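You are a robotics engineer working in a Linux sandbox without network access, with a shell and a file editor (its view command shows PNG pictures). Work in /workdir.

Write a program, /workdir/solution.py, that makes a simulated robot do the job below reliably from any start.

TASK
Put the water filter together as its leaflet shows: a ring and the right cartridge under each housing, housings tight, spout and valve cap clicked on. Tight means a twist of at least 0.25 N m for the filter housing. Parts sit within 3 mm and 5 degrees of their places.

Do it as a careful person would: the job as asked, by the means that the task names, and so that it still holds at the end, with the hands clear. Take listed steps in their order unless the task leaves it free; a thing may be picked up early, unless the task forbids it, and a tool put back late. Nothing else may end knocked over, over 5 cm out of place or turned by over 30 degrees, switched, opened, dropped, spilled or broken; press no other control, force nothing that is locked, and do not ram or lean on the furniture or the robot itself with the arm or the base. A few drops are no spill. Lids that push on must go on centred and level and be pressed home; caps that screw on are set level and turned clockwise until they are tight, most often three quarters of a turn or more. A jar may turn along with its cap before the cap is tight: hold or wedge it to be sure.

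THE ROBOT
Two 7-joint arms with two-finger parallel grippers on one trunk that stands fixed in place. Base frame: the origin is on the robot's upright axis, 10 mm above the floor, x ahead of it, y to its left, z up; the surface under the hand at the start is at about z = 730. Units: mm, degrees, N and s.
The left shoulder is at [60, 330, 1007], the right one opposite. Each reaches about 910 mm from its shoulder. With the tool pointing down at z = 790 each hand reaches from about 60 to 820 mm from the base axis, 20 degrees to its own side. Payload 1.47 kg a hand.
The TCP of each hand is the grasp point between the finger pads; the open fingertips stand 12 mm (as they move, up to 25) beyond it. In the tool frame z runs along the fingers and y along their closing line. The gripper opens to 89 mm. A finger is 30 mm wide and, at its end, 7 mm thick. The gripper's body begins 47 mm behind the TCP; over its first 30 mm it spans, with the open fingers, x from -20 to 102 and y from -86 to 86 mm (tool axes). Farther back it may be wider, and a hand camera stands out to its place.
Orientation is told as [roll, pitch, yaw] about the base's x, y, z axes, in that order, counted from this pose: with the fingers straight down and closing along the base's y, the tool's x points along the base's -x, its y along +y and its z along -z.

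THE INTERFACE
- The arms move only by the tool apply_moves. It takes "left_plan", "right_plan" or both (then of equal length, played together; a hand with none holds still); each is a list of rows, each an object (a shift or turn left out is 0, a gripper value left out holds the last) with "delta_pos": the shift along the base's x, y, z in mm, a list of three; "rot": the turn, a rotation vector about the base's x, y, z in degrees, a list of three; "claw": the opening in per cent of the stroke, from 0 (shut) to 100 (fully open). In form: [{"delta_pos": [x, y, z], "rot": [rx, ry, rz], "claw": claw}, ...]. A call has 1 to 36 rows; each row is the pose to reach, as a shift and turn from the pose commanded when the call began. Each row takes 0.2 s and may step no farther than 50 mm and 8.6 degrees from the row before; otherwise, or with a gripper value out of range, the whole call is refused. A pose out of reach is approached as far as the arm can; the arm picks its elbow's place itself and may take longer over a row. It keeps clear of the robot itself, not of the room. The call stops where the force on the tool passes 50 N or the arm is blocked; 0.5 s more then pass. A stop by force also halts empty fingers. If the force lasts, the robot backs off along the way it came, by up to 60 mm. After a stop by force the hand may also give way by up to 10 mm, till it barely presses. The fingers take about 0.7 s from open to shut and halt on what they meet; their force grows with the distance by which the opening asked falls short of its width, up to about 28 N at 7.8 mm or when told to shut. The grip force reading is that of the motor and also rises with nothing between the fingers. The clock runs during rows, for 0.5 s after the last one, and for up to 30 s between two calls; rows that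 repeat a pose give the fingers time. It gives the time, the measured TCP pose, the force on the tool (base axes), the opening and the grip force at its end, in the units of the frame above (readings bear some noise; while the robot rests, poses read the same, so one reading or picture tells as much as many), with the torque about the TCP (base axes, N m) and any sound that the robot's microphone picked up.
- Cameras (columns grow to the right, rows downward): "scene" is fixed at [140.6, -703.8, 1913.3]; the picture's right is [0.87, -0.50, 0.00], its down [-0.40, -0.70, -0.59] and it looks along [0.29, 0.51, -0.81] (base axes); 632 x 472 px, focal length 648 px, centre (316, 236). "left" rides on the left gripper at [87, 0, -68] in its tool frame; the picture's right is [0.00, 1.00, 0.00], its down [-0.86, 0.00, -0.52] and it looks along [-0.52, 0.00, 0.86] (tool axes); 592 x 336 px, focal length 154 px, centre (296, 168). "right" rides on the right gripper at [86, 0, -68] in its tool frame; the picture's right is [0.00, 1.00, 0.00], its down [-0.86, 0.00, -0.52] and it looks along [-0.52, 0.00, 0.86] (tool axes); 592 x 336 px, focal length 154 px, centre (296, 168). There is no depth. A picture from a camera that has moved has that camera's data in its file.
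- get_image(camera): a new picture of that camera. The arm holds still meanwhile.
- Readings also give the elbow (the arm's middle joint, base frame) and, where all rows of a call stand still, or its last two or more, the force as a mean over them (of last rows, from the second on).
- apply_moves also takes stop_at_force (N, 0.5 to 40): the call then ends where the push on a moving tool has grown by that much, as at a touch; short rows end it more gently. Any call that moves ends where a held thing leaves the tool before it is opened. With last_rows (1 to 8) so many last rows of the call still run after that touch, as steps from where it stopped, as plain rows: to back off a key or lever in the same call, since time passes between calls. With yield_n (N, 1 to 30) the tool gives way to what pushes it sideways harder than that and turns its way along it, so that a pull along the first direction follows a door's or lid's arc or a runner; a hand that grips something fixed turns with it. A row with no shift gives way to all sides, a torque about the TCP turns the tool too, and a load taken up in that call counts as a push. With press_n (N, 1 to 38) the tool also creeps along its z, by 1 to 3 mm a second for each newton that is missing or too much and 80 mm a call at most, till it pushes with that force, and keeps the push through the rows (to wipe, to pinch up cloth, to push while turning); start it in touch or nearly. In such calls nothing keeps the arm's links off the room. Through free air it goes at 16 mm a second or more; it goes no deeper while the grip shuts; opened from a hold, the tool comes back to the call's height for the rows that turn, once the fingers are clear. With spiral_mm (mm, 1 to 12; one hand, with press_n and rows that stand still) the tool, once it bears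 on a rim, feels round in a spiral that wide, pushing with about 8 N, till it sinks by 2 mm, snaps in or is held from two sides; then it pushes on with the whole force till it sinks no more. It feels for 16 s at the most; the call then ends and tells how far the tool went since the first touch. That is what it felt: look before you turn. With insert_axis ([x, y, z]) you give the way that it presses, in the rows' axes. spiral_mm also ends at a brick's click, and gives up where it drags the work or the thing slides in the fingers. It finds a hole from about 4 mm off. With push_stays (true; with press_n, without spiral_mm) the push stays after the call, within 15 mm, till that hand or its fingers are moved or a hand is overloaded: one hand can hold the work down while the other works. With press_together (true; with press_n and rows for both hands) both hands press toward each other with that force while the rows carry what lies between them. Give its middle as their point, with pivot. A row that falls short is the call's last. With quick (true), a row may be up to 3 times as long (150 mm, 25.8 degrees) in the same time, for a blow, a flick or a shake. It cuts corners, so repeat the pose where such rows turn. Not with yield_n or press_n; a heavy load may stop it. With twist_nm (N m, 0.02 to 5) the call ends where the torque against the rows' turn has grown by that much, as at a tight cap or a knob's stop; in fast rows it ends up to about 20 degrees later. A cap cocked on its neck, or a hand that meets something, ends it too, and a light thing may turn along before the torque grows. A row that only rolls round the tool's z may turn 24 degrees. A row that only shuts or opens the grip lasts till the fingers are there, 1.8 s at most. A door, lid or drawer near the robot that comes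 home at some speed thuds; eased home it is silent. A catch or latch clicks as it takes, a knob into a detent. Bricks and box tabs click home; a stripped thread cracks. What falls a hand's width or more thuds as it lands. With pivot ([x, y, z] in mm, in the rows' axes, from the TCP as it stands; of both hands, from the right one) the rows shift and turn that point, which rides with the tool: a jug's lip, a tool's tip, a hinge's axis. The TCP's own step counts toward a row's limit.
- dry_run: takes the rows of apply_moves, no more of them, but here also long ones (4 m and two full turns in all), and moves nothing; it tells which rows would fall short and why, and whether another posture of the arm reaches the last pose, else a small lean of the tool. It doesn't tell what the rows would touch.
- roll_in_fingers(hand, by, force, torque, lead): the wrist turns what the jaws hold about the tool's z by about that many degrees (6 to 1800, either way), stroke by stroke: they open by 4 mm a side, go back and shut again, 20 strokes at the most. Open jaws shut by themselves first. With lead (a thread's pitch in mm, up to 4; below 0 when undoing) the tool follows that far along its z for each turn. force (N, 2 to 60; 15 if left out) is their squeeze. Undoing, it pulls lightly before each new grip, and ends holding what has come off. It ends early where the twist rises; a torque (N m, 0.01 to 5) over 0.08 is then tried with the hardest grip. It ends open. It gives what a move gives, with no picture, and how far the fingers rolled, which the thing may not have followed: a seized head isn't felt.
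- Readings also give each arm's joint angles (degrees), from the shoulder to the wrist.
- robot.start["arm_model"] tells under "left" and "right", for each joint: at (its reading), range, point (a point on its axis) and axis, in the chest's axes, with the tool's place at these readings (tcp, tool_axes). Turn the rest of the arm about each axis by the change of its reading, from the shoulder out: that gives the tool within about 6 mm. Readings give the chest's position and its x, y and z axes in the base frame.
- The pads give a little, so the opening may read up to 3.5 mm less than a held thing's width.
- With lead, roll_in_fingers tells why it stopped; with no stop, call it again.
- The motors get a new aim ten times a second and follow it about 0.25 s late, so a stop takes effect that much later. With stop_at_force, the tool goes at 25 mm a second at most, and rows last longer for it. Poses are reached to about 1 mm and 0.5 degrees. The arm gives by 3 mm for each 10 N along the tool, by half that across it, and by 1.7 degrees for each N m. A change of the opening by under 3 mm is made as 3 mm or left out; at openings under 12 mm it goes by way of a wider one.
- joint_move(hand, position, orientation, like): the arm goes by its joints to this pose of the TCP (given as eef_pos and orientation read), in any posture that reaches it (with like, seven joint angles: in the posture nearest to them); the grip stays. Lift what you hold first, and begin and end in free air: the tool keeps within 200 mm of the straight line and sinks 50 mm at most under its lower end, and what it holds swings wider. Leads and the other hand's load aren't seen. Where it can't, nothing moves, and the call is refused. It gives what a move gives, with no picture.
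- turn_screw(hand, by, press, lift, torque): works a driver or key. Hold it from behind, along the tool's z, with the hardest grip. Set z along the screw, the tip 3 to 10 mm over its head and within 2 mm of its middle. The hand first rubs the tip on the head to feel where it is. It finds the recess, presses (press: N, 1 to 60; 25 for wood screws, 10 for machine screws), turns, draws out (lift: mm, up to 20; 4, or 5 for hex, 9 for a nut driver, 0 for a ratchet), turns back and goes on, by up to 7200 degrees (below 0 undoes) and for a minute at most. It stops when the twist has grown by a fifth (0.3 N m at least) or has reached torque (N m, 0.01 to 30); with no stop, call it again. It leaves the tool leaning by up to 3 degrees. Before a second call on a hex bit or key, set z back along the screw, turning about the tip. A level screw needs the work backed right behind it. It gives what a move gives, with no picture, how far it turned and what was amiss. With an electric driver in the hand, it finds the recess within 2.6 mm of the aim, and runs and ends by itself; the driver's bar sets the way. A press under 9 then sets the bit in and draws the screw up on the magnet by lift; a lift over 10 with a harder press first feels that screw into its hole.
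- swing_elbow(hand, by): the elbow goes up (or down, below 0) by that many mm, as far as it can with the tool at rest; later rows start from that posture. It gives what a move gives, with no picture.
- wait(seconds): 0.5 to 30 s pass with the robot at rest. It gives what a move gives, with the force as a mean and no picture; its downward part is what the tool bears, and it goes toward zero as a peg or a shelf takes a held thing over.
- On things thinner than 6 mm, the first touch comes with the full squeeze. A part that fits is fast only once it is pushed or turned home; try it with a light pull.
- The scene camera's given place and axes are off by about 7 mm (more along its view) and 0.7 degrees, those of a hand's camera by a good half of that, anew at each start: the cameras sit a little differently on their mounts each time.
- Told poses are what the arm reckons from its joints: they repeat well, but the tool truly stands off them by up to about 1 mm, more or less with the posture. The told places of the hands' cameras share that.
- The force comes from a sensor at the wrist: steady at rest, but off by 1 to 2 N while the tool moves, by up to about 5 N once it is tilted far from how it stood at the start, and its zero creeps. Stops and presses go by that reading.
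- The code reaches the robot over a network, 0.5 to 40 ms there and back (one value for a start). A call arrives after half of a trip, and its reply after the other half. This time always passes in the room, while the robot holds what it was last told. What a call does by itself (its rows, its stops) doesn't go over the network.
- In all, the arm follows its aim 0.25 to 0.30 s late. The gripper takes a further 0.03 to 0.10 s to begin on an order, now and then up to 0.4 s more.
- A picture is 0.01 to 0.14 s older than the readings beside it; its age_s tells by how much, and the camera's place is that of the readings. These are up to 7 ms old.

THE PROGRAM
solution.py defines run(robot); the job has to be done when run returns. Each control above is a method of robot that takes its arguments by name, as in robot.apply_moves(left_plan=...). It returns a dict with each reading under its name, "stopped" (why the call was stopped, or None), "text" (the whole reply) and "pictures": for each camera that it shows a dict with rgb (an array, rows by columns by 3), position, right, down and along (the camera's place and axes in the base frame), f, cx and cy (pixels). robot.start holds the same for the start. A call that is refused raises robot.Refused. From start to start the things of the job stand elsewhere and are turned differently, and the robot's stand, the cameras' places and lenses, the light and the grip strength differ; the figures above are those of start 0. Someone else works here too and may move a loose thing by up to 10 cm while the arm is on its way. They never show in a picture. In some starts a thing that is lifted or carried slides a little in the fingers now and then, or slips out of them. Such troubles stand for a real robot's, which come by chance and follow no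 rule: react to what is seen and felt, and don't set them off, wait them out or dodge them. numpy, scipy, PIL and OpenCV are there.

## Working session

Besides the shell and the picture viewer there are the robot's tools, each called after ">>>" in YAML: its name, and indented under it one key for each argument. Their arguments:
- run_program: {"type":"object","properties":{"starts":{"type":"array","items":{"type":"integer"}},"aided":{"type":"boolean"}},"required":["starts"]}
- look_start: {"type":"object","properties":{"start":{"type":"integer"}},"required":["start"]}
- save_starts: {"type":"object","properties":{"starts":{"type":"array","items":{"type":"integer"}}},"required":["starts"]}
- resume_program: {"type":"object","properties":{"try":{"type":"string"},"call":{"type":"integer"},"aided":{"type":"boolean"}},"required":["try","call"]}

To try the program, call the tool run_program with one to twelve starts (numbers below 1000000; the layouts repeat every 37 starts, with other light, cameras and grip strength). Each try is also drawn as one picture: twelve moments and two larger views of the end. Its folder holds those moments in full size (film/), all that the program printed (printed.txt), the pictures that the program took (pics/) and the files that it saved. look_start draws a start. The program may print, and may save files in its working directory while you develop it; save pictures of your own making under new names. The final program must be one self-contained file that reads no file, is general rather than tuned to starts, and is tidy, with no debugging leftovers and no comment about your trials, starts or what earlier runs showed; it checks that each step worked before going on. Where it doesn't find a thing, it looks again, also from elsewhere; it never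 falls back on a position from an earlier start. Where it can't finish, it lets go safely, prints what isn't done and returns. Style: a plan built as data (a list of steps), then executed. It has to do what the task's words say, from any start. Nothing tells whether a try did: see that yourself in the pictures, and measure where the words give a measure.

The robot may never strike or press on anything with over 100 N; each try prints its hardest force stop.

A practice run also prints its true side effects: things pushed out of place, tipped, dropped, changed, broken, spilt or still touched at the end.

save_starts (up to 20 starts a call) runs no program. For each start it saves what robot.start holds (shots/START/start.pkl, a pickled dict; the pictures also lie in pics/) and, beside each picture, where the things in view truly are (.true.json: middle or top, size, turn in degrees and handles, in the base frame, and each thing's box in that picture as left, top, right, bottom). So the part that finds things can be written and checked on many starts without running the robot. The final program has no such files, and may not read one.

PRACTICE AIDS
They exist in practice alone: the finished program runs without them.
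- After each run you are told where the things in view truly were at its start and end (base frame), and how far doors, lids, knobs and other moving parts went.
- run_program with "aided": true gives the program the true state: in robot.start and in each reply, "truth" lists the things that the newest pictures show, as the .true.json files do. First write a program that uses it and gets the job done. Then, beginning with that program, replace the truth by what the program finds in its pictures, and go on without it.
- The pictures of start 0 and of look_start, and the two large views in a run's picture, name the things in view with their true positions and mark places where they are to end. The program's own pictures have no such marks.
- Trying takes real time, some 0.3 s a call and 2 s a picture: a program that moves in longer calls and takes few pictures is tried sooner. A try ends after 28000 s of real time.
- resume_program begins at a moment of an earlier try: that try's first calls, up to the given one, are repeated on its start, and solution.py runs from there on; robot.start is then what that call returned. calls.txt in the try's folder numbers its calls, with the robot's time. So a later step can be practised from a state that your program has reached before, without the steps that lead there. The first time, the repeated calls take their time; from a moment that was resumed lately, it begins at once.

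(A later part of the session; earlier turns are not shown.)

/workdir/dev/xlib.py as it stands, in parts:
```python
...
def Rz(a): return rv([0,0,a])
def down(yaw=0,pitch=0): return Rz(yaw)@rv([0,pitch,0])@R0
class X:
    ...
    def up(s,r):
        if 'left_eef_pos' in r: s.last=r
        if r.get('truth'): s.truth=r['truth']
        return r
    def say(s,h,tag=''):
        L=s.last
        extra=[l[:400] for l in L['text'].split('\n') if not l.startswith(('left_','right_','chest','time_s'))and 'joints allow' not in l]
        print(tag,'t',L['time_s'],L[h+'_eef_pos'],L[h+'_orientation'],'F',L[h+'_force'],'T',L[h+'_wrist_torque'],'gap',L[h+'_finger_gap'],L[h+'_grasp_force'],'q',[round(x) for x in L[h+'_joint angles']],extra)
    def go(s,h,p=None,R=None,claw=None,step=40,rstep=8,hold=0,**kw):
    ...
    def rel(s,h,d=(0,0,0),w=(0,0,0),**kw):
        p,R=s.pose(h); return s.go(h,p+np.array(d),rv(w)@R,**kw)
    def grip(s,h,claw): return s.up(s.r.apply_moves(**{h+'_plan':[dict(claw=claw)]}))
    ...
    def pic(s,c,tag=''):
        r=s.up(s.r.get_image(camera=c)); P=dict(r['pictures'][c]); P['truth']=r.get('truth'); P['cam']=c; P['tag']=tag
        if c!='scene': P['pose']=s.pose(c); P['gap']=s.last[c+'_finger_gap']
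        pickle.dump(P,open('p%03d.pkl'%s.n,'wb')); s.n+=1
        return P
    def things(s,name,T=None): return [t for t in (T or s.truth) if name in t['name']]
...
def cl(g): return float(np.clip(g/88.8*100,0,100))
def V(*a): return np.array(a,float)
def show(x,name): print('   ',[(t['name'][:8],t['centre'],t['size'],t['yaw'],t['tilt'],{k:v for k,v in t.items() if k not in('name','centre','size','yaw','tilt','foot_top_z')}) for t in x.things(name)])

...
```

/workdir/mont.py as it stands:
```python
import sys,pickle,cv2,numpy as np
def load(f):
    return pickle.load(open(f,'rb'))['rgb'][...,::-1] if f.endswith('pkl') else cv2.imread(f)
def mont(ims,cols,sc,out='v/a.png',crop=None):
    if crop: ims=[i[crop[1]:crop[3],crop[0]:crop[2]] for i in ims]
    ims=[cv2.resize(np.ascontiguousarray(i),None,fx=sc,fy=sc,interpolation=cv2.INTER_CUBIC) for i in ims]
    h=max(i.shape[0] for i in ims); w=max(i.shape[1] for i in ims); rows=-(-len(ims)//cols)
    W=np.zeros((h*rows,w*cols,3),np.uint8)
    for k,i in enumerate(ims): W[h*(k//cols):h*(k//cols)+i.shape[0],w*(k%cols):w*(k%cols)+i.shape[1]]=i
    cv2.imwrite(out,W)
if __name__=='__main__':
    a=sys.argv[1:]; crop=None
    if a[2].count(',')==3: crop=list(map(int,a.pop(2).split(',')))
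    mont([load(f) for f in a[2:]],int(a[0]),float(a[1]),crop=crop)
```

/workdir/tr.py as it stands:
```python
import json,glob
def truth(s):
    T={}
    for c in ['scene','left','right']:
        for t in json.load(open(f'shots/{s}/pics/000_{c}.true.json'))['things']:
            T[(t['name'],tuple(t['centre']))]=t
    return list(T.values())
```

View /workdir/v/a.png

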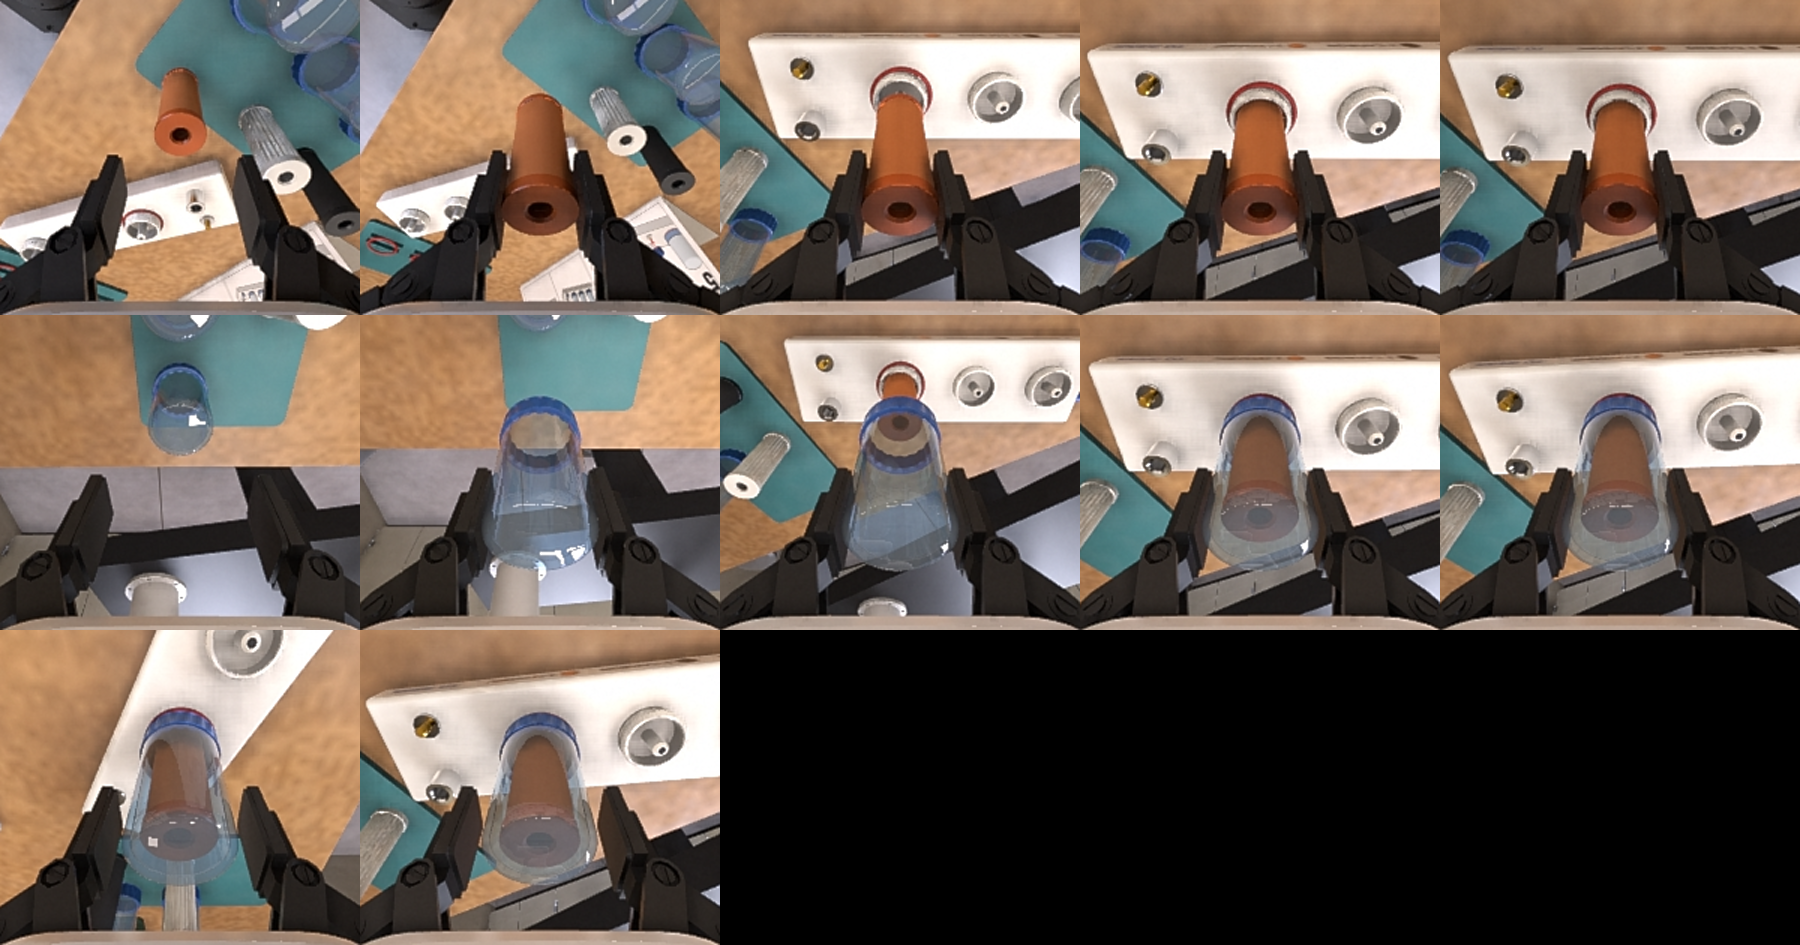

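```bash
cd /workdir; cat > dev/e4.py <<'E'
def run(robot):
    x=X(robot); T=x.truth; h='left'; z0=732
    by=50.8; Rb=Rz(by); o=V(480,-137.5,z0)+Rb@[-34,0,0]
    x.grip(h,0); x.rel(h,w=[0,0,24],rstep=4); x.say(h,'undo')
    for i in range(14):
        x.up(robot.apply_moves(left_plan=[dict(rot=[0,0,-3 if i<5 else -1.5])])); x.say(h,'tw')
        if abs(x.last['left_wrist_torque'][2])>.5: break
    x.grip(h,cl(66)); x.rel(h,[0,0,80]); x.pic(h); show(x,'housing'); show(x,'base')
    x.go(h,[400,350,1000],down(-150))
    h='right'
    c=V(314,-444,750); R=down(-100)
    x.go(h,c+[0,0,90],R,claw=cl(50)); x.pic(h)
    x.go(h,c+[0,0,19],R,step=20); x.say(h,'at'); x.grip(h,0); x.say(h,'grip'); x.rel(h,[0,0,170]); x.say(h,'lift');x.pic(h); show(x,'valve')
    t=o+Rb@[169,-26,0]; R=down(by-180)
    x.go(h,t+[0,0,190],R);x.go(h,t+[0,0,28.5+58],R);x.go(h,t+[0,0,28.5+58],R); x.say(h,'over'); x.pic(h); show(x,'valve')
    x.go(h,t+[0,0,28.5+28],R,step=3,stop_at_force=3); x.say(h,'down'); x.pic(h); show(x,'valve')
    for f in (10,20,35):
        x.go(h,hold=6,press_n=f); x.say(h,'press')
    x.pic(h); show(x,'valve')
    x.grip(h,cl(40)); x.rel(h,[0,0,50]); x.pic(h); show(x,'valve'); x.rel(h,[0,0,130])
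    c=V(499,-486,740)-Rz(170)@[36,0,0]; R=down(170)
    x.go(h,c+[0,0,200],down(-100),claw=cl(88)); x.pic(h)
    x.go(h,c+[0,0,200],R,claw=cl(40)); x.pic(h)
    x.go(h,c+[0,0,118],R,step=20); x.say(h,'at');x.pic(h); x.grip(h,0); x.say(h,'grip'); x.rel(h,[0,0,30],step=5); x.rel(h,[0,0,110]); x.say(h,'lift');x.pic(h); show(x,'spout')
    t=o+Rb@[169,26,0]; R=down(by)
    x.go(h,t+[0,0,260],R);x.go(h,t+[0,0,118+60],R);x.go(h,t+[0,0,118+60],R); x.say(h,'over'); x.pic(h); show(x,'spout')
    x.go(h,t+[0,0,118+28],R,step=3,stop_at_force=3); x.say(h,'down'); x.pic(h); show(x,'spout')
    for f in (10,20,35):
        x.go(h,hold=6,press_n=f); x.say(h,'press')
    x.pic(h); show(x,'spout')
    x.grip(h,cl(40)); x.rel(h,[0,0,80]); x.pic(h); show(x,'spout'); show(x,'base')
E
cat dev/xlib.py dev/e4.py > solution.py; tail -1 runs/006_start21/calls.txt
```

```text
92 180.3 s get_image
```

>>> resume_program:
  try: "006_start21"
  call: 92
  aided: true

```text
start 21: the program ran to its end; ended at 249 s after 63 calls; force stops 0; side effects: none; picture: runs/007_start21/film.png
truly, at the start (base frame, mm): filter base middle [481.0, -139.0, 760.0], turned 51.0 degrees; cotton cartridge middle [553.0, 98.0, 786.0], turned -101.0 degrees; carbon cartridge middle [641.0, 81.0, 786.0], turned -101.0 degrees; ceramic cartridge middle [460.0, 92.0, 786.0], turned -33.0 degrees; sealing ring middle [370.0, -381.0, 750.0], turned -101.0 degrees; sealing ring middle [458.0, -398.0, 750.0], turned -101.0 degrees; sealing ring middle [547.0, -415.0, 750.0], turned -101.0 degrees; filter housing middle [480.0, 199.0, 788.0], turned -101.0 degrees; filter housing middle [569.0, 182.0, 788.0], turned -101.0 degrees; filter housing middle [657.0, 165.0, 788.0], turned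 -101.0 degrees; swan-neck spout middle [494.0, -491.0, 818.0], turned 169.0 degrees; valve cap middle [311.0, -446.0, 750.0], turned 114.0 degrees; cartridge board middle [561.0, 142.0, 736.0], turned -101.0 degrees; seal board middle [451.0, -437.0, 746.0], turned -101.0 degrees; filter leaflet middle [824.0, -224.0, 865.0], turned -98.0 degrees; thumb nut middle [722.0, 372.0, 748.0], turned -101.0 degrees
truly, at the end (base frame, mm): filter base middle [480.0, -137.0, 760.0], turned 51.0 degrees; cotton cartridge middle [553.0, 98.0, 786.0], turned -101.0 degrees; carbon cartridge middle [641.0, 81.0, 786.0], turned -101.0 degrees; ceramic cartridge middle [513.0, -98.0, 810.0], turned 168.0 degrees; sealing ring middle [372.0, -377.0, 750.0], turned -100.0 degrees; sealing ring middle [460.0, -393.0, 750.0], turned -100.0 degrees; sealing ring middle [512.0, -98.0, 766.0], turned -127.0 degrees; filter housing middle [513.0, -98.0, 816.0], turned -131.0 degrees; filter housing middle [569.0, 182.0, 788.0], turned -101.0 degrees; filter housing middle [657.0, 165.0, 788.0], turned -101.0 degrees; swan-neck spout middle [568.0, 11.0, 843.0], turned 50.0 degrees; valve cap middle [585.0, -50.0, 777.0], turned 95.0 degrees; cartridge board middle [561.0, 142.0, 736.0], turned -101.0 degrees; filter leaflet middle [824.0, -224.0, 865.0], turned -98.0 degrees; peg middle [723.0, 427.0, 773.0], turned -101.0 degrees; thumb nut middle [722.0, 372.0, 748.0], turned -101.0 degrees
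ng as the tool got"]
    [('valve ca', [586.0, -49.0, 787.0], [27.0, 27.0, 19.0], 86.0, 1, {})]
press t 213.0 [586.1, -48.4, 802.9] [0.1, 0.0, -129.1] F [-4.2, -2.3, 8.7] T [-0.06, 0.11, 0.0] gap 26.4 27.5 q [11, 37, 21, 96, -16, 50, -12] []
press t 214.9 [585.8, -48.9, 799.2] [0.2, 0.3, -129.2] F [-11.1, -6.8, 20.6] T [-0.02, 0.13, -0.02] gap 26.0 27.8 q [11, 37, 21, 96, -16, 49, -12] []
press t 216.8 [586.3, -48.6, 790.0] [0.2, 0.4, -129.1] F [-15.6, -8.6, 30.5] T [-0.13, 0.25, -0.01] gap 25.6 28.0 q [11, 38, 20, 96, -17, 48, -12] ['heard: snap']
    [('valve ca', [585.0, -50.0, 777.0], [27.0, 27.0, 19.0], 95.0, 0, {})]
    [('valve ca', [585.0, -50.0, 777.0], [27.0, 27.0, 19.0], 95.0, 0, {})]
at t 228.7 [534.1, -492.2, 858.4] [-0.1, -0.1, 170.1] F [0.1, 0.2, -0.6] T [-0.02, 0.02, 0.01] gap 40.0 0.0 q [-20, 14, 1, 119, 0, 48, -9] []
grip t 229.8 [534.1, -492.1, 858.4] [0.0, -0.1, 170.3] F [-0.3, -0.2, -0.1] T [-0.04, -0.05, 0.01] gap 10.0 28.3 q [-20, 14, 1, 119, 0, 48, -9] []
lift t 232.7 [533.6, -492.1, 997.4] [-0.1, -0.2, 170.3] F [0.2, 0.3, -1.0] T [-0.05, 0.02, 0.02] gap 10.0 27.9 q [-20, 5, 1, 106, 0, 69, -9] []
    [('swan-nec', [498.0, -486.0, 957.0], [90.0, 18.0, 156.0], 170.0, 1, {})]
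over t 238.0 [545.0, -17.0, 909.4] [0.2, -0.1, 50.9] F [-0.2, 0.0, -0.9] T [-0.02, -0.02, 0.01] gap 10.0 28.1 q [16, 25, 20, 96, -9, 61, 168] []
    [('swan-nec', [568.0, 11.0, 869.0], [90.0, 18.0, 156.0], 50.0, 1, {})]
down t 240.7 [545.1, -16.2, 884.1] [-0.1, 0.1, 50.6] F [-0.2, -0.1, -0.2] T [0.02, -0.03, 0.01] gap 10.0 28.1 q [17, 26, 19, 97, -10, 58, 169] ["stopped in row 11 (right hand): the force on the tool changed by as much as was asked; the commanded pose now lies on the row's line, as far along as the tool got"]
    [('swan-nec', [568.0, 12.0, 844.0], [90.0, 18.0, 156.0], 50.0, 1, {})]
press t 242.7 [545.5, -16.2, 883.5] [0.0, 0.2, 50.6] F [-3.8, -3.1, 9.8] T [-0.05, 0.22, 0.02] gap 10.0 27.8 q [17, 26, 19, 97, -10, 58, 169] []
press t 244.6 [545.5, -16.1, 882.6] [-0.1, 0.0, 50.6] F [-6.2, -5.3, 19.7] T [-0.13, 0.35, 0.04] gap 10.0 27.9 q [17, 27, 19, 97, -10, 58, 169] ['heard: snap']
press t 246.5 [548.3, -13.3, 870.3] [-0.3, -0.6, 50.6] F [-6.7, -3.2, 27.3] T [0.0, 0.3, -0.01] gap 10.0 27.4 q [17, 28, 19, 98, -10, 56, 169] []
    [('swan-nec', [569.0, 12.0, 842.0], [90.0, 18.0, 156.0], 50.0, 1, {})]
    [('swan-nec', [568.0, 11.0, 843.0], [90.0, 18.0, 156.0], 50.0, 0, {})]
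    [('filter b', [480.0, -137.0, 760.0], [352.0, 100.0, 56.0], 51.0, 0, {})]
```

```bash
cd /workdir; head -25 runs/007_start21/printed.txt | cut -c1-200 | sed 's/, (.filter h.*//; s/stopped in row.*/STOP/; s/ q \[[^]]*\]//'; python3 mont.py 7 1.4 196,90,396,300 runs/007_start21/p0*.pkl
```

```text
undo t 183.4 [512.4, -97.9, 852.2] [0.0, 0.8, 159.1] F [-1.7, 1.9, 2.8] T [0.31, -0.11, 0.04] gap 51.6 27.7 []
tw t 184.2 [512.4, -97.9, 852.2] [0.1, 0.8, 155.9] F [-0.8, -0.6, 1.2] T [0.82, -0.08, -0.02] gap 51.6 27.8 []
tw t 184.9 [512.4, -97.8, 852.1] [0.1, 0.8, 153.2] F [0.8, 0.0, 0.1] T [-0.42, -0.12, -0.03] gap 51.6 27.7 []
tw t 185.6 [512.4, -97.8, 852.1] [0.1, 0.8, 149.9] F [1.0, -1.1, 0.1] T [0.03, -0.16, -0.02] gap 51.6 27.8 []
tw t 186.3 [512.5, -97.8, 852.1] [0.0, 0.8, 146.9] F [-0.3, 1.3, 1.7] T [0.15, 0.23, 0.04] gap 51.6 27.9 []
tw t 187.0 [512.5, -97.8, 852.1] [0.0, 0.8, 144.1] F [0.4, -0.8, 0.1] T [-0.12, -0.2, -0.03] gap 51.6 27.3 []
tw t 187.8 [512.5, -97.8, 852.1] [0.0, 0.8, 142.4] F [-0.3, 0.5, 0.8] T [0.23, 0.17, 0.09] gap 51.6 27.6 []
tw t 188.6 [512.5, -97.6, 852.0] [0.0, 0.9, 141.0] F [0.1, -0.4, 0.2] T [0.17, -0.07, 0.04] gap 52.8 27.9 []
tw t 189.3 [512.5, -97.6, 852.0] [0.0, 0.9, 139.6] F [1.1, 0.2, 0.2] T [0.0, 0.08, 0.05] gap 52.8 27.1 []
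tw t 190.0 [512.5, -97.5, 852.0] [0.0, 0.9, 137.8] F [-0.1, 0.0, -0.1] T [0.27, -0.31, 0.0] gap 52.8 27.8 []
tw t 190.8 [512.5, -97.5, 851.9] [0.0, 0.9, 136.3] F [0.3, 0.6, 0.1] T [-0.16, 0.3, -0.03] gap 52.8 27.5 []
tw t 191.5 [512.5, -97.5, 851.9] [0.0, 0.9, 135.1] F [1.5, 0.3, 0.1] T [-0.14, 0.28, 0.05] gap 52.8 28.0 []
tw t 192.2 [512.6, -97.5, 851.9] [0.0, 0.9, 133.5] F [-0.5, 0.1, 0.4] T [0.01, 0.02, -0.04] gap 52.8 27.7 []
tw t 192.9 [512.6, -97.5, 851.9] [0.0, 0.9, 132.0] F [0.4, -0.5, 0.0] T [0.09, -0.06, 0.11] gap 52.8 27.9 []
tw t 193.6 [512.6, -97.5, 851.9] [0.0, 0.9, 130.5] F [0.3, 0.8, 0.4] T [-0.25, 0.42, -0.09] gap 52.8 28.2 []
    [('filter h', [513.0, -98.0, 816.0], [57.0, 57.0, 96.0], -131.0, 0, {})
    [('filter b', [480.0, -137.0, 760.0], [352.0, 100.0, 56.0], 51.0, 0, {})]
at t 201.7 [314.0, -444.4, 768.5] [0.2, 0.2, -100.0] F [-0.3, 0.2, -0.4] T [-0.03, -0.04, 0.01] gap 50.1 0.0 []
grip t 202.8 [313.7, -444.5, 768.4] [0.2, 0.2, -100.0] F [0.0, 0.2, -0.2] T [-0.04, 0.01, 0.01] gap 26.8 28.0 []
lift t 204.3 [313.3, -444.1, 939.3] [0.2, 0.1, -100.0] F [0.0, 0.2, -0.4] T [-0.04, 0.01, 0.01] gap 26.8 28.4 []
    [('valve ca', [314.0, -443.0, 921.0], [27.0, 27.0, 19.0], 115.0, 0, {})]
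over t 209.2 [586.0, -49.7, 818.7] [0.0, -0.1, -129.4] F [0.2, 0.2, -0.5] T [-0.04, 0.04, 0.01] gap 26.8 28.1 []
    [('valve ca', [587.0, -49.0, 800.0], [27.0, 27.0, 19.0], 86.0, 0, {})]
down t 211.1 [585.7, -49.5, 805.5] [0.0, -0.1, -129.4] F [-0.3, -0.1, -0.5] T [0.01, -0.04, 0.01] gap 26.8 28.6 ["STOP
    [('valve ca', [586.0, -49.0, 787.0], [27.0, 27.0, 19.0], 86.0, 1, {})]
```

View /workdir/v/a.png

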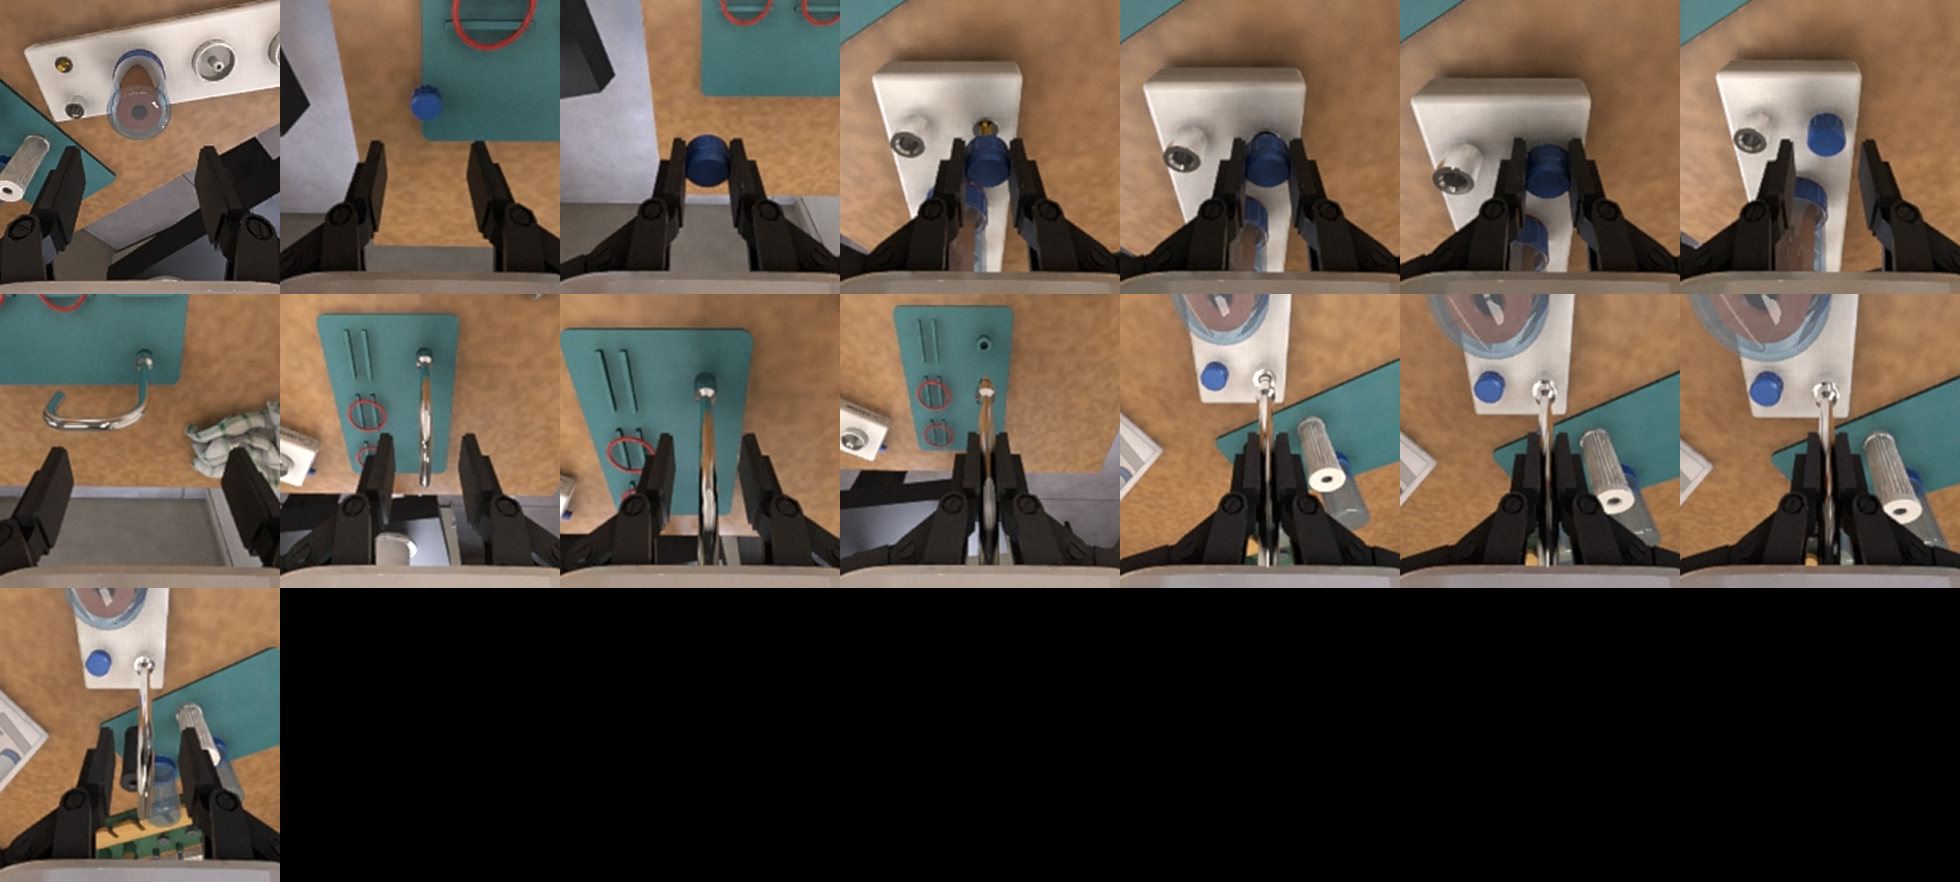

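```bash
cd /workdir; cat > dev/e4.py <<'E'
def run(robot):
    x=X(robot); T=x.truth; h='left'; z0=732
    by=50.8; Rb=Rz(by); o=V(480,-137.5,z0)+Rb@[-34,0,0]
    x.go(h,[512.6,-98,852],down(135)); x.grip(h,0); x.say(h,'grip')
    for i in range(16):
        x.up(robot.apply_moves(left_plan=[dict(rot=[0,0,-3])]*4)); x.say(h,'tw')
        if i%4==3: x.pic(h); print([(t['centre'],t['yaw']) for t in x.things('housing')[:1]+x.things('base')])
    print(x.last['text'],list(x.last))
    x.grip(h,cl(66)); x.rel(h,[0,0,80])
    x.go(h,[400,350,1000],down(-150))
    h='right'
    c=V(314,-444,750); R=down(-100)
    x.go(h,c+[0,0,90],R,claw=cl(50))
    x.go(h,c+[0,0,19],R,step=20); x.grip(h,0); x.say(h,'grip'); x.rel(h,[0,0,170])
    t=V(584.6,-50.4,z0); R=down(by-180)
    x.go(h,t+[0,0,190],R);x.go(h,t+[0,0,28.5+50],R);x.go(h,t+[0,0,28.5+48],R); x.say(h,'over'); x.pic(h); show(x,'valve')
    for i in range(16):
        x.up(robot.apply_moves(right_plan=[dict(delta_pos=[0,0,-1.5])]*2)); x.say(h,'dn')
        if i%4==3: x.pic(h); show(x,'valve')
E
cat dev/xlib.py dev/e4.py > solution.py
```

```text
(no output)
```

>>> resume_program:
  try: "006_start21"
  call: 92
  aided: true

```text
start 21: the program ran to its end; ended at 235 s after 53 calls; force stops 0; side effects: wf knob is still touched; picture: runs/008_start21/film.png
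truly, at the start (base frame, mm): filter base middle [481.0, -139.0, 760.0], turned 51.0 degrees; cotton cartridge middle [553.0, 98.0, 786.0], turned -101.0 degrees; carbon cartridge middle [641.0, 81.0, 786.0], turned -101.0 degrees; ceramic cartridge middle [460.0, 92.0, 786.0], turned -33.0 degrees; sealing ring middle [370.0, -381.0, 750.0], turned -101.0 degrees; sealing ring middle [458.0, -398.0, 750.0], turned -101.0 degrees; sealing ring middle [547.0, -415.0, 750.0], turned -101.0 degrees; filter housing middle [480.0, 199.0, 788.0], turned -101.0 degrees; filter housing middle [569.0, 182.0, 788.0], turned -101.0 degrees; filter housing middle [657.0, 165.0, 788.0], turned -101.0 degrees; swan-neck spout middle [494.0, -491.0, 818.0], turned 169.0 degrees; valve cap middle [311.0, -446.0, 750.0], turned 114.0 degrees; cartridge board middle [561.0, 142.0, 736.0], turned -101.0 degrees; seal board middle [451.0, -437.0, 746.0], turned -101.0 degrees; filter leaflet middle [824.0, -224.0, 865.0], turned -98.0 degrees; thumb nut middle [722.0, 372.0, 748.0], turned -101.0 degrees
truly, at the end (base frame, mm): filter base middle [480.0, -137.0, 760.0], turned 51.0 degrees; cotton cartridge middle [553.0, 98.0, 786.0], turned -101.0 degrees; carbon cartridge middle [641.0, 81.0, 786.0], turned -101.0 degrees; ceramic cartridge middle [512.0, -98.0, 810.0], turned 168.0 degrees; sealing ring middle [372.0, -377.0, 750.0], turned -100.0 degrees; sealing ring middle [460.0, -393.0, 750.0], turned -100.0 degrees; sealing ring middle [511.0, -98.0, 766.0], turned -130.0 degrees; filter housing middle [512.0, -97.0, 816.0], turned -138.0 degrees; filter housing middle [569.0, 182.0, 788.0], turned -101.0 degrees; swan-neck spout middle [499.0, -486.0, 818.0],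 turned 170.0 degrees; valve cap middle [585.0, -49.0, 778.0], turned 88.0 degrees; cartridge board middle [561.0, 142.0, 736.0], turned -101.0 degrees; filter leaflet middle [824.0, -224.0, 865.0], turned -98.0 degrees; slotted hanger middle [820.0, 271.0, 756.0], turned -11.0 degrees; seal board middle [454.0, -433.0, 746.0], turned -100.0 degrees
.8 27.5 q [10, 36, 21, 96, -16, 50, -13] []
dn t 222.2 [584.7, -50.2, 805.6] [0.1, 0.1, -129.2] F [0.0, 0.2, -0.3] T [-0.03, 0.01, 0.01] gap 26.8 28.6 q [10, 36, 21, 96, -16, 50, -13] []
dn t 223.1 [584.8, -50.0, 804.8] [0.1, 0.1, -129.2] F [-0.3, -0.1, 0.9] T [0.02, -0.01, 0.01] gap 26.8 28.0 q [10, 36, 21, 96, -16, 50, -13] []
dn t 224.0 [584.6, -49.9, 804.6] [0.1, 0.1, -129.2] F [-1.6, -0.5, 3.2] T [-0.05, 0.07, 0.02] gap 26.8 27.3 q [11, 36, 21, 96, -16, 50, -13] []
    [('valve ca', [585.0, -50.0, 786.0], [27.0, 27.0, 19.0], 86.0, 0, {})]
dn t 224.9 [584.6, -49.9, 801.2] [0.1, 0.1, -129.2] F [0.0, 0.1, -0.2] T [-0.02, 0.0, 0.01] gap 26.8 27.5 q [11, 37, 21, 96, -16, 50, -12] []
dn t 225.9 [584.4, -50.0, 799.3] [0.1, 0.1, -129.2] F [-0.1, 0.1, -0.3] T [-0.02, 0.0, 0.01] gap 26.8 28.3 q [11, 37, 21, 96, -16, 49, -12] []
dn t 226.8 [584.4, -49.9, 798.1] [0.1, 0.1, -129.2] F [0.0, 0.2, -0.5] T [-0.03, 0.01, 0.02] gap 26.8 28.0 q [11, 37, 21, 96, -16, 49, -12] []
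dn t 227.7 [584.2, -50.1, 797.2] [0.1, 0.1, -129.2] F [-0.2, 0.2, -0.3] T [-0.03, -0.01, 0.01] gap 26.8 28.1 q [11, 37, 21, 96, -17, 49, -12] []
    [('valve ca', [585.0, -50.0, 778.0], [27.0, 27.0, 19.0], 86.0, 0, {})]
dn t 228.7 [584.3, -49.9, 797.2] [0.2, 0.2, -129.2] F [-1.4, -0.6, 2.9] T [-0.02, 0.01, 0.02] gap 26.8 27.8 q [11, 37, 21, 96, -17, 49, -12] []
dn t 229.6 [584.3, -49.9, 797.1] [0.2, 0.1, -129.2] F [-2.6, -1.7, 5.1] T [-0.02, 0.07, 0.01] gap 26.8 27.5 q [11, 37, 21, 96, -17, 49, -12] []
dn t 230.5 [584.3, -49.9, 797.1] [0.2, 0.1, -129.2] F [-4.5, -2.7, 8.4] T [-0.05, 0.1, 0.01] gap 26.8 28.1 q [11, 37, 21, 96, -17, 49, -12] []
dn t 231.4 [584.3, -49.9, 797.0] [0.2, 0.1, -129.2] F [-5.4, -3.1, 10.4] T [-0.09, 0.12, 0.01] gap 26.8 28.1 q [11, 37, 21, 96, -17, 49, -12] []
    [('valve ca', [585.0, -49.0, 778.0], [27.0, 27.0, 19.0], 86.0, 0, {})]
dn t 232.3 [584.3, -49.9, 797.0] [0.2, 0.1, -129.2] F [-7.2, -4.2, 13.8] T [-0.11, 0.16, 0.01] gap 26.8 27.7 q [11, 37, 21, 96, -17, 49, -12] []
dn t 233.3 [584.3, -49.9, 797.0] [0.2, 0.1, -129.2] F [-8.0, -4.7, 15.2] T [-0.13, 0.19, 0.01] gap 26.8 27.6 q [11, 37, 21, 96, -17, 49, -12] []
dn t 234.2 [584.4, -49.9, 796.9] [0.3, 0.2, -129.2] F [-8.8, -5.5, 17.0] T [-0.1, 0.2, 0.01] gap 26.8 27.9 q [11, 37, 21, 96, -17, 49, -12] []
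dn t 235.1 [584.9, -49.4, 795.9] [0.3, 0.3, -129.2] F [-9.4, -5.5, 18.7] T [-0.1, 0.13, 0.0] gap 26.4 27.5 q [11, 37, 21, 96, -17, 49, -12] []
    [('valve ca', [585.0, -49.0, 778.0], [27.0, 27.0, 19.0], 88.0, 0, {})]
```

```bash
cd /workdir; cat runs/008_start21/printed.txt | cut -c1-420 | sed 's/, (.filter h.*//; s/stopped in row.*/STOP/; s/ q \[[^]]*\]//' | grep -v '^right_\|^chest' | head -50
```

```text
grip t 182.7 [512.3, -97.8, 852.6] [-0.1, -0.2, 134.8] F [1.2, 1.3, 1.4] T [-0.81, 0.56, -0.44] gap 51.6 27.7 []
tw t 184.0 [512.4, -97.9, 852.6] [0.0, -0.1, 133.5] F [1.4, -1.8, 2.6] T [-0.06, 0.29, 0.65] gap 51.6 27.6 []
tw t 185.3 [512.5, -98.0, 852.5] [0.0, 0.0, 131.2] F [-0.1, -0.9, 3.3] T [-0.2, 0.3, 1.1] gap 51.6 28.1 []
tw t 186.6 [512.0, -97.0, 852.3] [0.0, -0.1, 127.2] F [-1.4, 1.5, 1.2] T [0.09, -0.1, 0.74] gap 52.4 27.5 []
tw t 187.9 [512.7, -97.5, 852.4] [0.0, -0.2, 124.1] F [-0.6, -1.3, 0.1] T [0.22, -0.26, 0.8] gap 52.8 27.5 []
[([512.0, -98.0, 816.0], -137.0), ([480.0, -137.0, 760.0], 51.0)]
tw t 189.2 [513.0, -97.9, 852.4] [0.0, -0.1, 121.0] F [1.6, -1.5, -0.1] T [-0.28, 0.3, 0.53] gap 52.8 27.6 []
tw t 190.6 [512.2, -96.9, 852.5] [0.1, -0.1, 117.8] F [-0.7, 0.9, 0.2] T [0.07, -0.07, 0.51] gap 53.2 27.9 []
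tw t 191.9 [512.5, -97.4, 852.6] [0.0, 0.0, 114.8] F [-0.2, 0.5, 1.0] T [-0.1, 0.17, 0.38] gap 53.2 28.1 []
tw t 193.2 [512.5, -97.2, 852.7] [0.0, 0.0, 111.7] F [-0.5, 0.9, 1.0] T [-0.09, 0.1, 0.48] gap 52.8 28.0 []
[([512.0, -98.0, 816.0], -138.0), ([480.0, -137.0, 760.0], 51.0)]
tw t 194.6 [513.0, -97.8, 852.7] [0.0, 0.1, 108.5] F [1.8, -1.6, 0.2] T [-0.06, 0.19, 0.36] gap 52.4 28.1 []
tw t 195.9 [512.8, -98.6, 852.9] [-0.1, 0.4, 105.4] F [1.7, -2.5, 1.4] T [-0.21, 0.2, 0.33] gap 52.0 28.1 []
tw t 197.2 [512.8, -97.7, 852.9] [0.1, 0.1, 103.1] F [0.0, -0.7, 2.7] T [-0.18, 0.19, 0.48] gap 51.6 26.8 []
tw t 198.5 [513.0, -98.3, 853.0] [0.1, 0.1, 100.3] F [1.3, -1.4, 3.3] T [0.04, 0.77, 0.83] gap 51.6 27.7 []
[([512.0, -98.0, 816.0], -138.0), ([480.0, -137.0, 761.0], 51.0)]
tw t 199.8 [512.4, -97.6, 852.6] [-0.1, -0.2, 97.4] F [-0.3, 0.1, 3.7] T [0.05, 0.48, 0.51] gap 52.0 28.2 []
tw t 201.2 [512.4, -97.1, 852.4] [-0.1, -0.2, 94.7] F [-0.4, 1.8, 4.6] T [0.05, 0.42, 0.7] gap 52.4 27.6 []
tw t 202.5 [512.5, -96.1, 852.4] [0.1, -0.1, 91.1] F [-2.3, 3.2, 2.6] T [0.02, -0.07, 0.6] gap 52.8 27.5 []
tw t 203.8 [512.4, -97.3, 852.4] [0.1, -0.3, 88.1] F [-2.3, 2.3, 1.0] T [-0.03, -0.2, 0.38] gap 53.2 27.9 []
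[([512.0, -97.0, 816.0], -138.0), ([480.0, -137.0, 761.0], 51.0)]
time_s: 203.8
left_eef_pos: [512.4, -97.3, 852.4]
left_orientation: [0.1, -0.3, 88.1]
left_force: [-2.3, 2.3, 1.0]
left_mean force: [-1.18, 1.59, 0.77]
left_wrist_torque: [-0.03, -0.2, 0.38]
left_finger_gap: 53.2
left_grasp_force: 27.9
left_joint angles: [24.8, 38.7, 24.8, 85.0, -17.7, 60.5, -38.3]
left_elbow: [251.0, 218.0, 1205.9]
left joints allow a turn about the tool's z of: [150.0, -240.0]
grip t 213.7 [314.4, -444.0, 768.6] [0.2, 0.2, -99.8] F [0.0, 0.2, 0.0] T [-0.03, 0.02, 0.01] gap 26.8 27.5 []
over t 220.3 [584.9, -50.2, 808.6] [0.2, 0.1, -129.2] F [-0.2, 0.1, -0.4] T [-0.02, -0.02, 0.01] gap 26.8 28.0 []
    [('valve ca', [585.0, -50.0, 790.0], [27.0, 27.0, 19.0], 86.0, 0, {})]
dn t 221.3 [584.8, -50.0, 807.6] [0.1, 0.1, -129.2] F [0.1, 0.2, -0.3] T [-0.02, 0.01, 0.01] gap 26.8 27.5 []
dn t 222.2 [584.7, -50.2, 805.6] [0.1, 0.1, -129.2] F [0.0, 0.2, -0.3] T [-0.03, 0.01, 0.01] gap 26.8 28.6 []
dn t 223.1 [584.8, -50.0, 804.8] [0.1, 0.1, -129.2] F [-0.3, -0.1, 0.9] T [0.02, -0.01, 0.01] gap 26.8 28.0 []
dn t 224.0 [584.6, -49.9, 804.6] [0.1, 0.1, -129.2] F [-1.6, -0.5, 3.2] T [-0.05, 0.07, 0.02] gap 26.8 27.3 []
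    [('valve ca', [585.0, -50.0, 786.0], [27.0, 27.0, 19.0], 86.0, 0, {})]
dn t 224.9 [584.6, -49.9, 801.2] [0.1, 0.1, -129.2] F [0.0, 0.1, -0.2] T [-0.02, 0.0, 0.01] gap 26.8 27.5 []
dn t 225.9 [584.4, -50.0, 799.3] [0.1, 0.1, -129.2] F [-0.1, 0.1, -0.3] T [-0.02, 0.0, 0.01] gap 26.8 28.3 []
dn t 226.8 [584.4, -49.9, 798.1] [0.1, 0.1, -129.2] F [0.0, 0.2, -0.5] T [-0.03, 0.01, 0.02] gap 26.8 28.0 []
dn t 227.7 [584.2, -50.1, 797.2] [0.1, 0.1, -129.2] F [-0.2, 0.2, -0.3] T [-0.03, -0.01, 0.01] gap 26.8 28.1 []
    [('valve ca', [585.0, -50.0, 778.0], [27.0, 27.0, 19.0], 86.0, 0, {})]
dn t 228.7 [584.3, -49.9, 797.2] [0.2, 0.2, -129.2] F [-1.4, -0.6, 2.9] T [-0.02, 0.01, 0.02] gap 26.8 27.8 []
dn t 229.6 [584.3, -49.9, 797.1] [0.2, 0.1, -129.2] F [-2.6, -1.7, 5.1] T [-0.02, 0.07, 0.01] gap 26.8 27.5 []
dn t 230.5 [584.3, -49.9, 797.1] [0.2, 0.1, -129.2] F [-4.5, -2.7, 8.4] T [-0.05, 0.1, 0.01] gap 26.8 28.1 []
dn t 231.4 [584.3, -49.9, 797.0] [0.2, 0.1, -129.2] F [-5.4, -3.1, 10.4] T [-0.09, 0.12, 0.01] gap 26.8 28.1 []
    [('valve ca', [585.0, -49.0, 778.0], [27.0, 27.0, 19.0], 86.0, 0, {})]
```

```bash
cd /workdir; python3 - <<'E'
from tr import *
import numpy as np,sys
sys.path.insert(0,'dev')
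from xlib import *
S={'l':V(60,330),'r':V(60,-330)}
d=lambda p,h:int(np.linalg.norm(np.array(p[:2])-S[h]))
for s in range(37):
    T=truth(s); g=lambda n:[t for t in T if n in t['name']]
    B=g('base')[0]; Rb=Rz(B['yaw']); o=V(*B['centre'])+Rb@[-34,0,0]
    C=[o+Rb@[u,0,0] for u in(-85,0,85)]; v=o+Rb@[169,-26,0]; k=o+Rb@[169,26,0]
    sp=g('spout')[0]; leg=V(*sp['centre'])-Rz(sp['yaw'])@[36,0,0]
    r=g('ring'); rm=np.mean([t['centre'] for t in r],0); Rt=Rz(r[0]['yaw']+90)
    print(s,'col',[(d(c,'l'),d(c,'r')) for c in C],'val',d(v,'l'),d(v,'r'),'soc',d(k,'l'),d(k,'r'),'y',int(B['yaw']),'leg',d(leg,'r'),'ring',max(d(t['centre'],'r') for t in r),'H',max(d(t['centre'],'l') for t in g('housing')),'C',d(g('carbon')[0]['centre'],'l'),((leg-rm)@Rt)[:2].round().astype(int))
import pickle
m=pickle.load(open('shots/0/start.pkl','rb'))['arm_model']['right']; P=np.array(m['point'])
print(np.linalg.norm(P[3]-P[0]),np.linalg.norm(P[4]-P[3]),P[6]-P[5],np.array(m['tcp'])-P[5])
E
```

```text
0 col [(767, 610), (684, 585), (602, 571)] val 531 596 soc 514 544 y 127 leg 687 ring 679 H 623 C 628 [ 88 -86]
1 col [(545, 712), (568, 649), (602, 591)] val 624 520 soc 667 564 y -97 leg 600 ring 619 H 572 C 576 [ 89 -85]
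2 col [(655, 403), (669, 487), (693, 571)] val 750 658 soc 703 651 y 30 leg 611 ring 597 H 647 C 675 [ 88 -85]
3 col [(547, 611), (579, 547), (621, 490)] val 650 420 soc 690 465 y -102 leg 499 ring 501 H 552 C 538 [ 89 -85]
4 col [(628, 854), (578, 769), (537, 684)] val 483 600 soc 533 601 y -136 leg 741 ring 742 H 622 C 610 [ 90 -85]
5 col [(635, 441), (624, 518), (625, 597)] val 662 684 soc 611 668 y 51 leg 623 ring 618 H 577 C 570 [ 88 -85]
6 col [(652, 465), (733, 522), (815, 586)] val 903 640 soc 891 669 y -30 leg 589 ring 593 H 751 C 761 [ 89 -85]
7 col [(549, 432), (631, 469), (715, 517)] val 802 555 soc 793 592 y -35 leg 602 ring 593 H 637 C 653 [ 89 -85]
8 col [(780, 680), (697, 617), (616, 560)] val 528 534 soc 545 489 y 159 leg 660 ring 653 H 605 C 600 [ 88 -86]
9 col [(651, 427), (711, 505), (777, 585)] val 860 659 soc 830 673 y -5 leg 624 ring 613 H 649 C 669 [ 88 -86]
10 col [(760, 511), (737, 569), (724, 634)] val 747 717 soc 695 688 y 60 leg 749 ring 725 H 676 C 721 [ 88 -85]
11 col [(690, 702), (611, 685), (532, 679)] val 470 709 soc 445 657 y 134 leg 695 ring 692 H 619 C 620 [ 89 -84]
12 col [(743, 501), (704, 548), (672, 604)] val 677 682 soc 626 648 y 72 leg 677 ring 668 H 689 C 707 [ 88 -85]
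13 col [(667, 709), (620, 624), (582, 540)] val 529 459 soc 579 454 y -152 leg 684 ring 686 H 503 C 531 [ 89 -85]
14 col [(724, 592), (654, 517), (588, 446)] val 510 400 soc 548 364 y 173 leg 558 ring 551 H 615 C 636 [ 88 -85]
15 col [(451, 571), (533, 572), (617, 585)] val 696 586 soc 704 634 y -46 leg 562 ring 573 H 583 C 570 [ 89 -86]
16 col [(723, 538), (661, 561), (604, 596)] val 577 661 soc 533 618 y 95 leg 552 ring 553 H 593 C 597 [ 89 -85]
17 col [(422, 644), (507, 667), (592, 699)] val 675 717 soc 678 761 y -26 leg 706 ring 713 H 583 C 589 [ 88 -85]
18 col [(538, 615), (623, 647), (708, 689)] val 792 717 soc 793 758 y -31 leg 657 ring 664 H 700 C 705 [ 88 -85]
19 col [(576, 530), (597, 456), (628, 386)] val 646 305 soc 690 343 y -120 leg 547 ring 526 H 559 C 581 [ 90 -85]
20 col [(690, 487), (697, 566), (714, 647)] val 765 735 soc 716 721 y 41 leg 614 ring 622 H 754 C 761 [ 89 -85]
21 col [(659, 359), (636, 432), (624, 508)] val 649 595 soc 597 577 y 51 leg 498 ring 494 H 619 C 632 [ 89 -84]
22 col [(702, 459), (618, 444), (535, 445)] val 460 487 soc 447 437 y 120 leg 490 ring 489 H 582 C 595 [ 89 -85]
23 col [(775, 616), (734, 531), (702, 446)] val 654 361 soc 705 367 y -161 leg 546 ring 541 H 715 C 728 [ 88 -85]
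24 col [(637, 687), (577, 606), (525, 527)] val 460 462 soc 506 439 y -163 leg 596 ring 601 H 501 C 532 [ 88 -86]
25 col [(825, 582), (741, 524), (658, 474)] val 570 460 soc 581 412 y 143 leg 557 ring 547 H 659 C 677 [ 89 -85]
26 col [(330, 607), (414, 614), (499, 632)] val 582 637 soc 585 685 y -29 leg 551 ring 565 H 480 C 477 [ 89 -85]
27 col [(699, 585), (755, 559), (817, 545)] val 866 518 soc 898 570 y -90 leg 639 ring 624 H 721 C 747 [ 89 -85]
28 col [(695, 619), (614, 605), (535, 604)] val 471 640 soc 448 589 y 127 leg 558 ring 562 H 548 C 552 [ 90 -85]
29 col [(469, 591), (548, 583), (629, 588)] val 703 579 soc 717 629 y -53 leg 620 ring 629 H 567 C 578 [ 89 -85]
30 col [(490, 501), (575, 529), (659, 568)] val 745 596 soc 741 637 y -33 leg 630 ring 632 H 601 C 588 [ 89 -85]
31 col [(573, 577), (573, 496), (586, 416)] val 585 329 soc 634 353 y -129 leg 522 ring 517 H 593 C 603 [ 88 -85]
32 col [(497, 737), (538, 689), (588, 650)] val 626 595 soc 663 644 y -78 leg 681 ring 691 H 560 C 531 [ 89 -85]
33 col [(440, 543), (519, 524), (599, 518)] val 674 501 soc 687 552 y -59 leg 487 ring 495 H 573 C 565 [ 88 -85]
34 col [(518, 464), (554, 547), (599, 630)] val 672 709 soc 633 718 y 24 leg 650 ring 640 H 493 C 479 [ 89 -86]
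35 col [(684, 485), (684, 561), (694, 640)] val 739 728 soc 689 712 y 46 leg 699 ring 699 H 681 C 718 [ 88 -85]
36 col [(545, 430), (572, 514), (610, 599)] val 677 680 soc 636 685 y 26 leg 542 ring 553 H 610 C 615 [ 89 -84]
297.5996471772102 351.11955228952996 [ 65.8  38.2 -97. ] [  66.    37.7 -246.8]
```

```bash
cd /workdir; python3 - <<'E'
import pickle,numpy as np,cv2
from mont import *
ims=[];H=np.zeros((300,400)); 
for s in range(37):
    d=pickle.load(open(f'shots/{s}/start.pkl','rb'))
    out=[]
    for c in('left','right','scene'):
        P=d['pictures'][c]; im=cv2.GaussianBlur(P['rgb'].astype(np.float32),(0,0),.7)+4
        u=np.log(im[...,0]/im[...,1]); v=np.log(im[...,2]/im[...,1]); 
        m=(u-v>.6)&(u>.15)&(v<-.2)&(im[...,1]>50)
        t=np.median(im[m],0); w=(abs(u-v)<.4)&(im[...,1]>1.5*t[1]); wc=np.median(im[w],0)
        out.append('%s f%.0f T(%.2f %.2f %3d) W(%.2f %.2f %3d)'%(P['rgb'].shape[:2],P['f'],np.log(t[0]/t[1]),np.log(t[2]/t[1]),t[1],np.log(wc[0]/wc[1]),np.log(wc[2]/wc[1]),wc[1]))
    if s%3==0: print(s,*out[:2])
for s,c in [(1,'left'),(4,'left'),(9,'left'),(13,'left'),(27,'right'),(30,'left'),(8,'right'),(29,'right'),(35,'right')]: ims.append(load(f'shots/{s}/pics/000_{c}.png'))
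mont(ims,3,1)
E
python3 -c "import matplotlib; print(matplotlib.__version__)"; python3 -c "import numba" ; python3 --version
```

```text
0 (336, 592) f154 T(0.28 -0.41  96) W(0.01 0.03 154) (336, 592) f154 T(0.25 -0.39 106) W(-0.01 -0.04 180)
3 (336, 592) f154 T(0.28 -0.39 112) W(0.02 -0.03 193) (336, 592) f154 T(0.28 -0.38 100) W(0.02 -0.03 183)
6 (336, 592) f154 T(0.37 -0.39  66) W(-0.05 0.12 121) (336, 592) f154 T(0.32 -0.37  92) W(0.06 -0.02 165)
9 (336, 592) f154 T(0.34 -0.45  93) W(0.07 -0.03 151) (336, 592) f154 T(0.28 -0.42  73) W(0.01 0.03 118)
12 (336, 592) f154 T(0.30 -0.43 123) W(0.05 -0.07 210) (336, 592) f154 T(0.28 -0.40 132) W(0.03 -0.05 228)
15 (336, 592) f154 T(0.37 -0.42  86) W(0.10 -0.06 155) (336, 592) f154 T(0.34 -0.38 103) W(0.07 -0.04 181)
18 (336, 592) f154 T(0.28 -0.38  95) W(0.02 -0.03 177) (336, 592) f154 T(0.29 -0.38 113) W(0.04 -0.03 198)
21 (336, 592) f154 T(0.33 -0.39 118) W(0.06 -0.03 214) (336, 592) f154 T(0.32 -0.39  98) W(0.06 -0.05 180)
24 (336, 592) f154 T(0.35 -0.40  92) W(0.09 -0.07 151) (336, 592) f154 T(0.33 -0.40  98) W(0.08 -0.07 161)
27 (336, 592) f154 T(0.31 -0.42 110) W(0.02 0.04 174) (336, 592) f154 T(0.24 -0.40 105) W(-0.08 0.09 181)
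30 (336, 592) f154 T(0.32 -0.37  53) W(0.00 0.11  86) (336, 592) f154 T(0.31 -0.38  82) W(0.03 0.05 135)
33 (336, 592) f154 T(0.30 -0.40  97) W(0.03 -0.02 167) (336, 592) f154 T(0.29 -0.39  82) W(0.02 -0.01 150)
36 (336, 592) f154 T(0.31 -0.37  98) W(0.04 -0.00 171) (336, 592) f154 T(0.32 -0.39  91) W(0.05 -0.02 161)
Python 3.13.15Traceback (most recent call last):
  File "<string>", line 1, in <module>
    import matplotlib; print(matplotlib.__version__)
    ^^^^^^^^^^^^^^^^^
ModuleNotFoundError: No module named 'matplotlib'
Traceback (most recent call last):
  File "<string>", line 1, in <module>
    import numba
ModuleNotFoundError: No module named 'numba'
```

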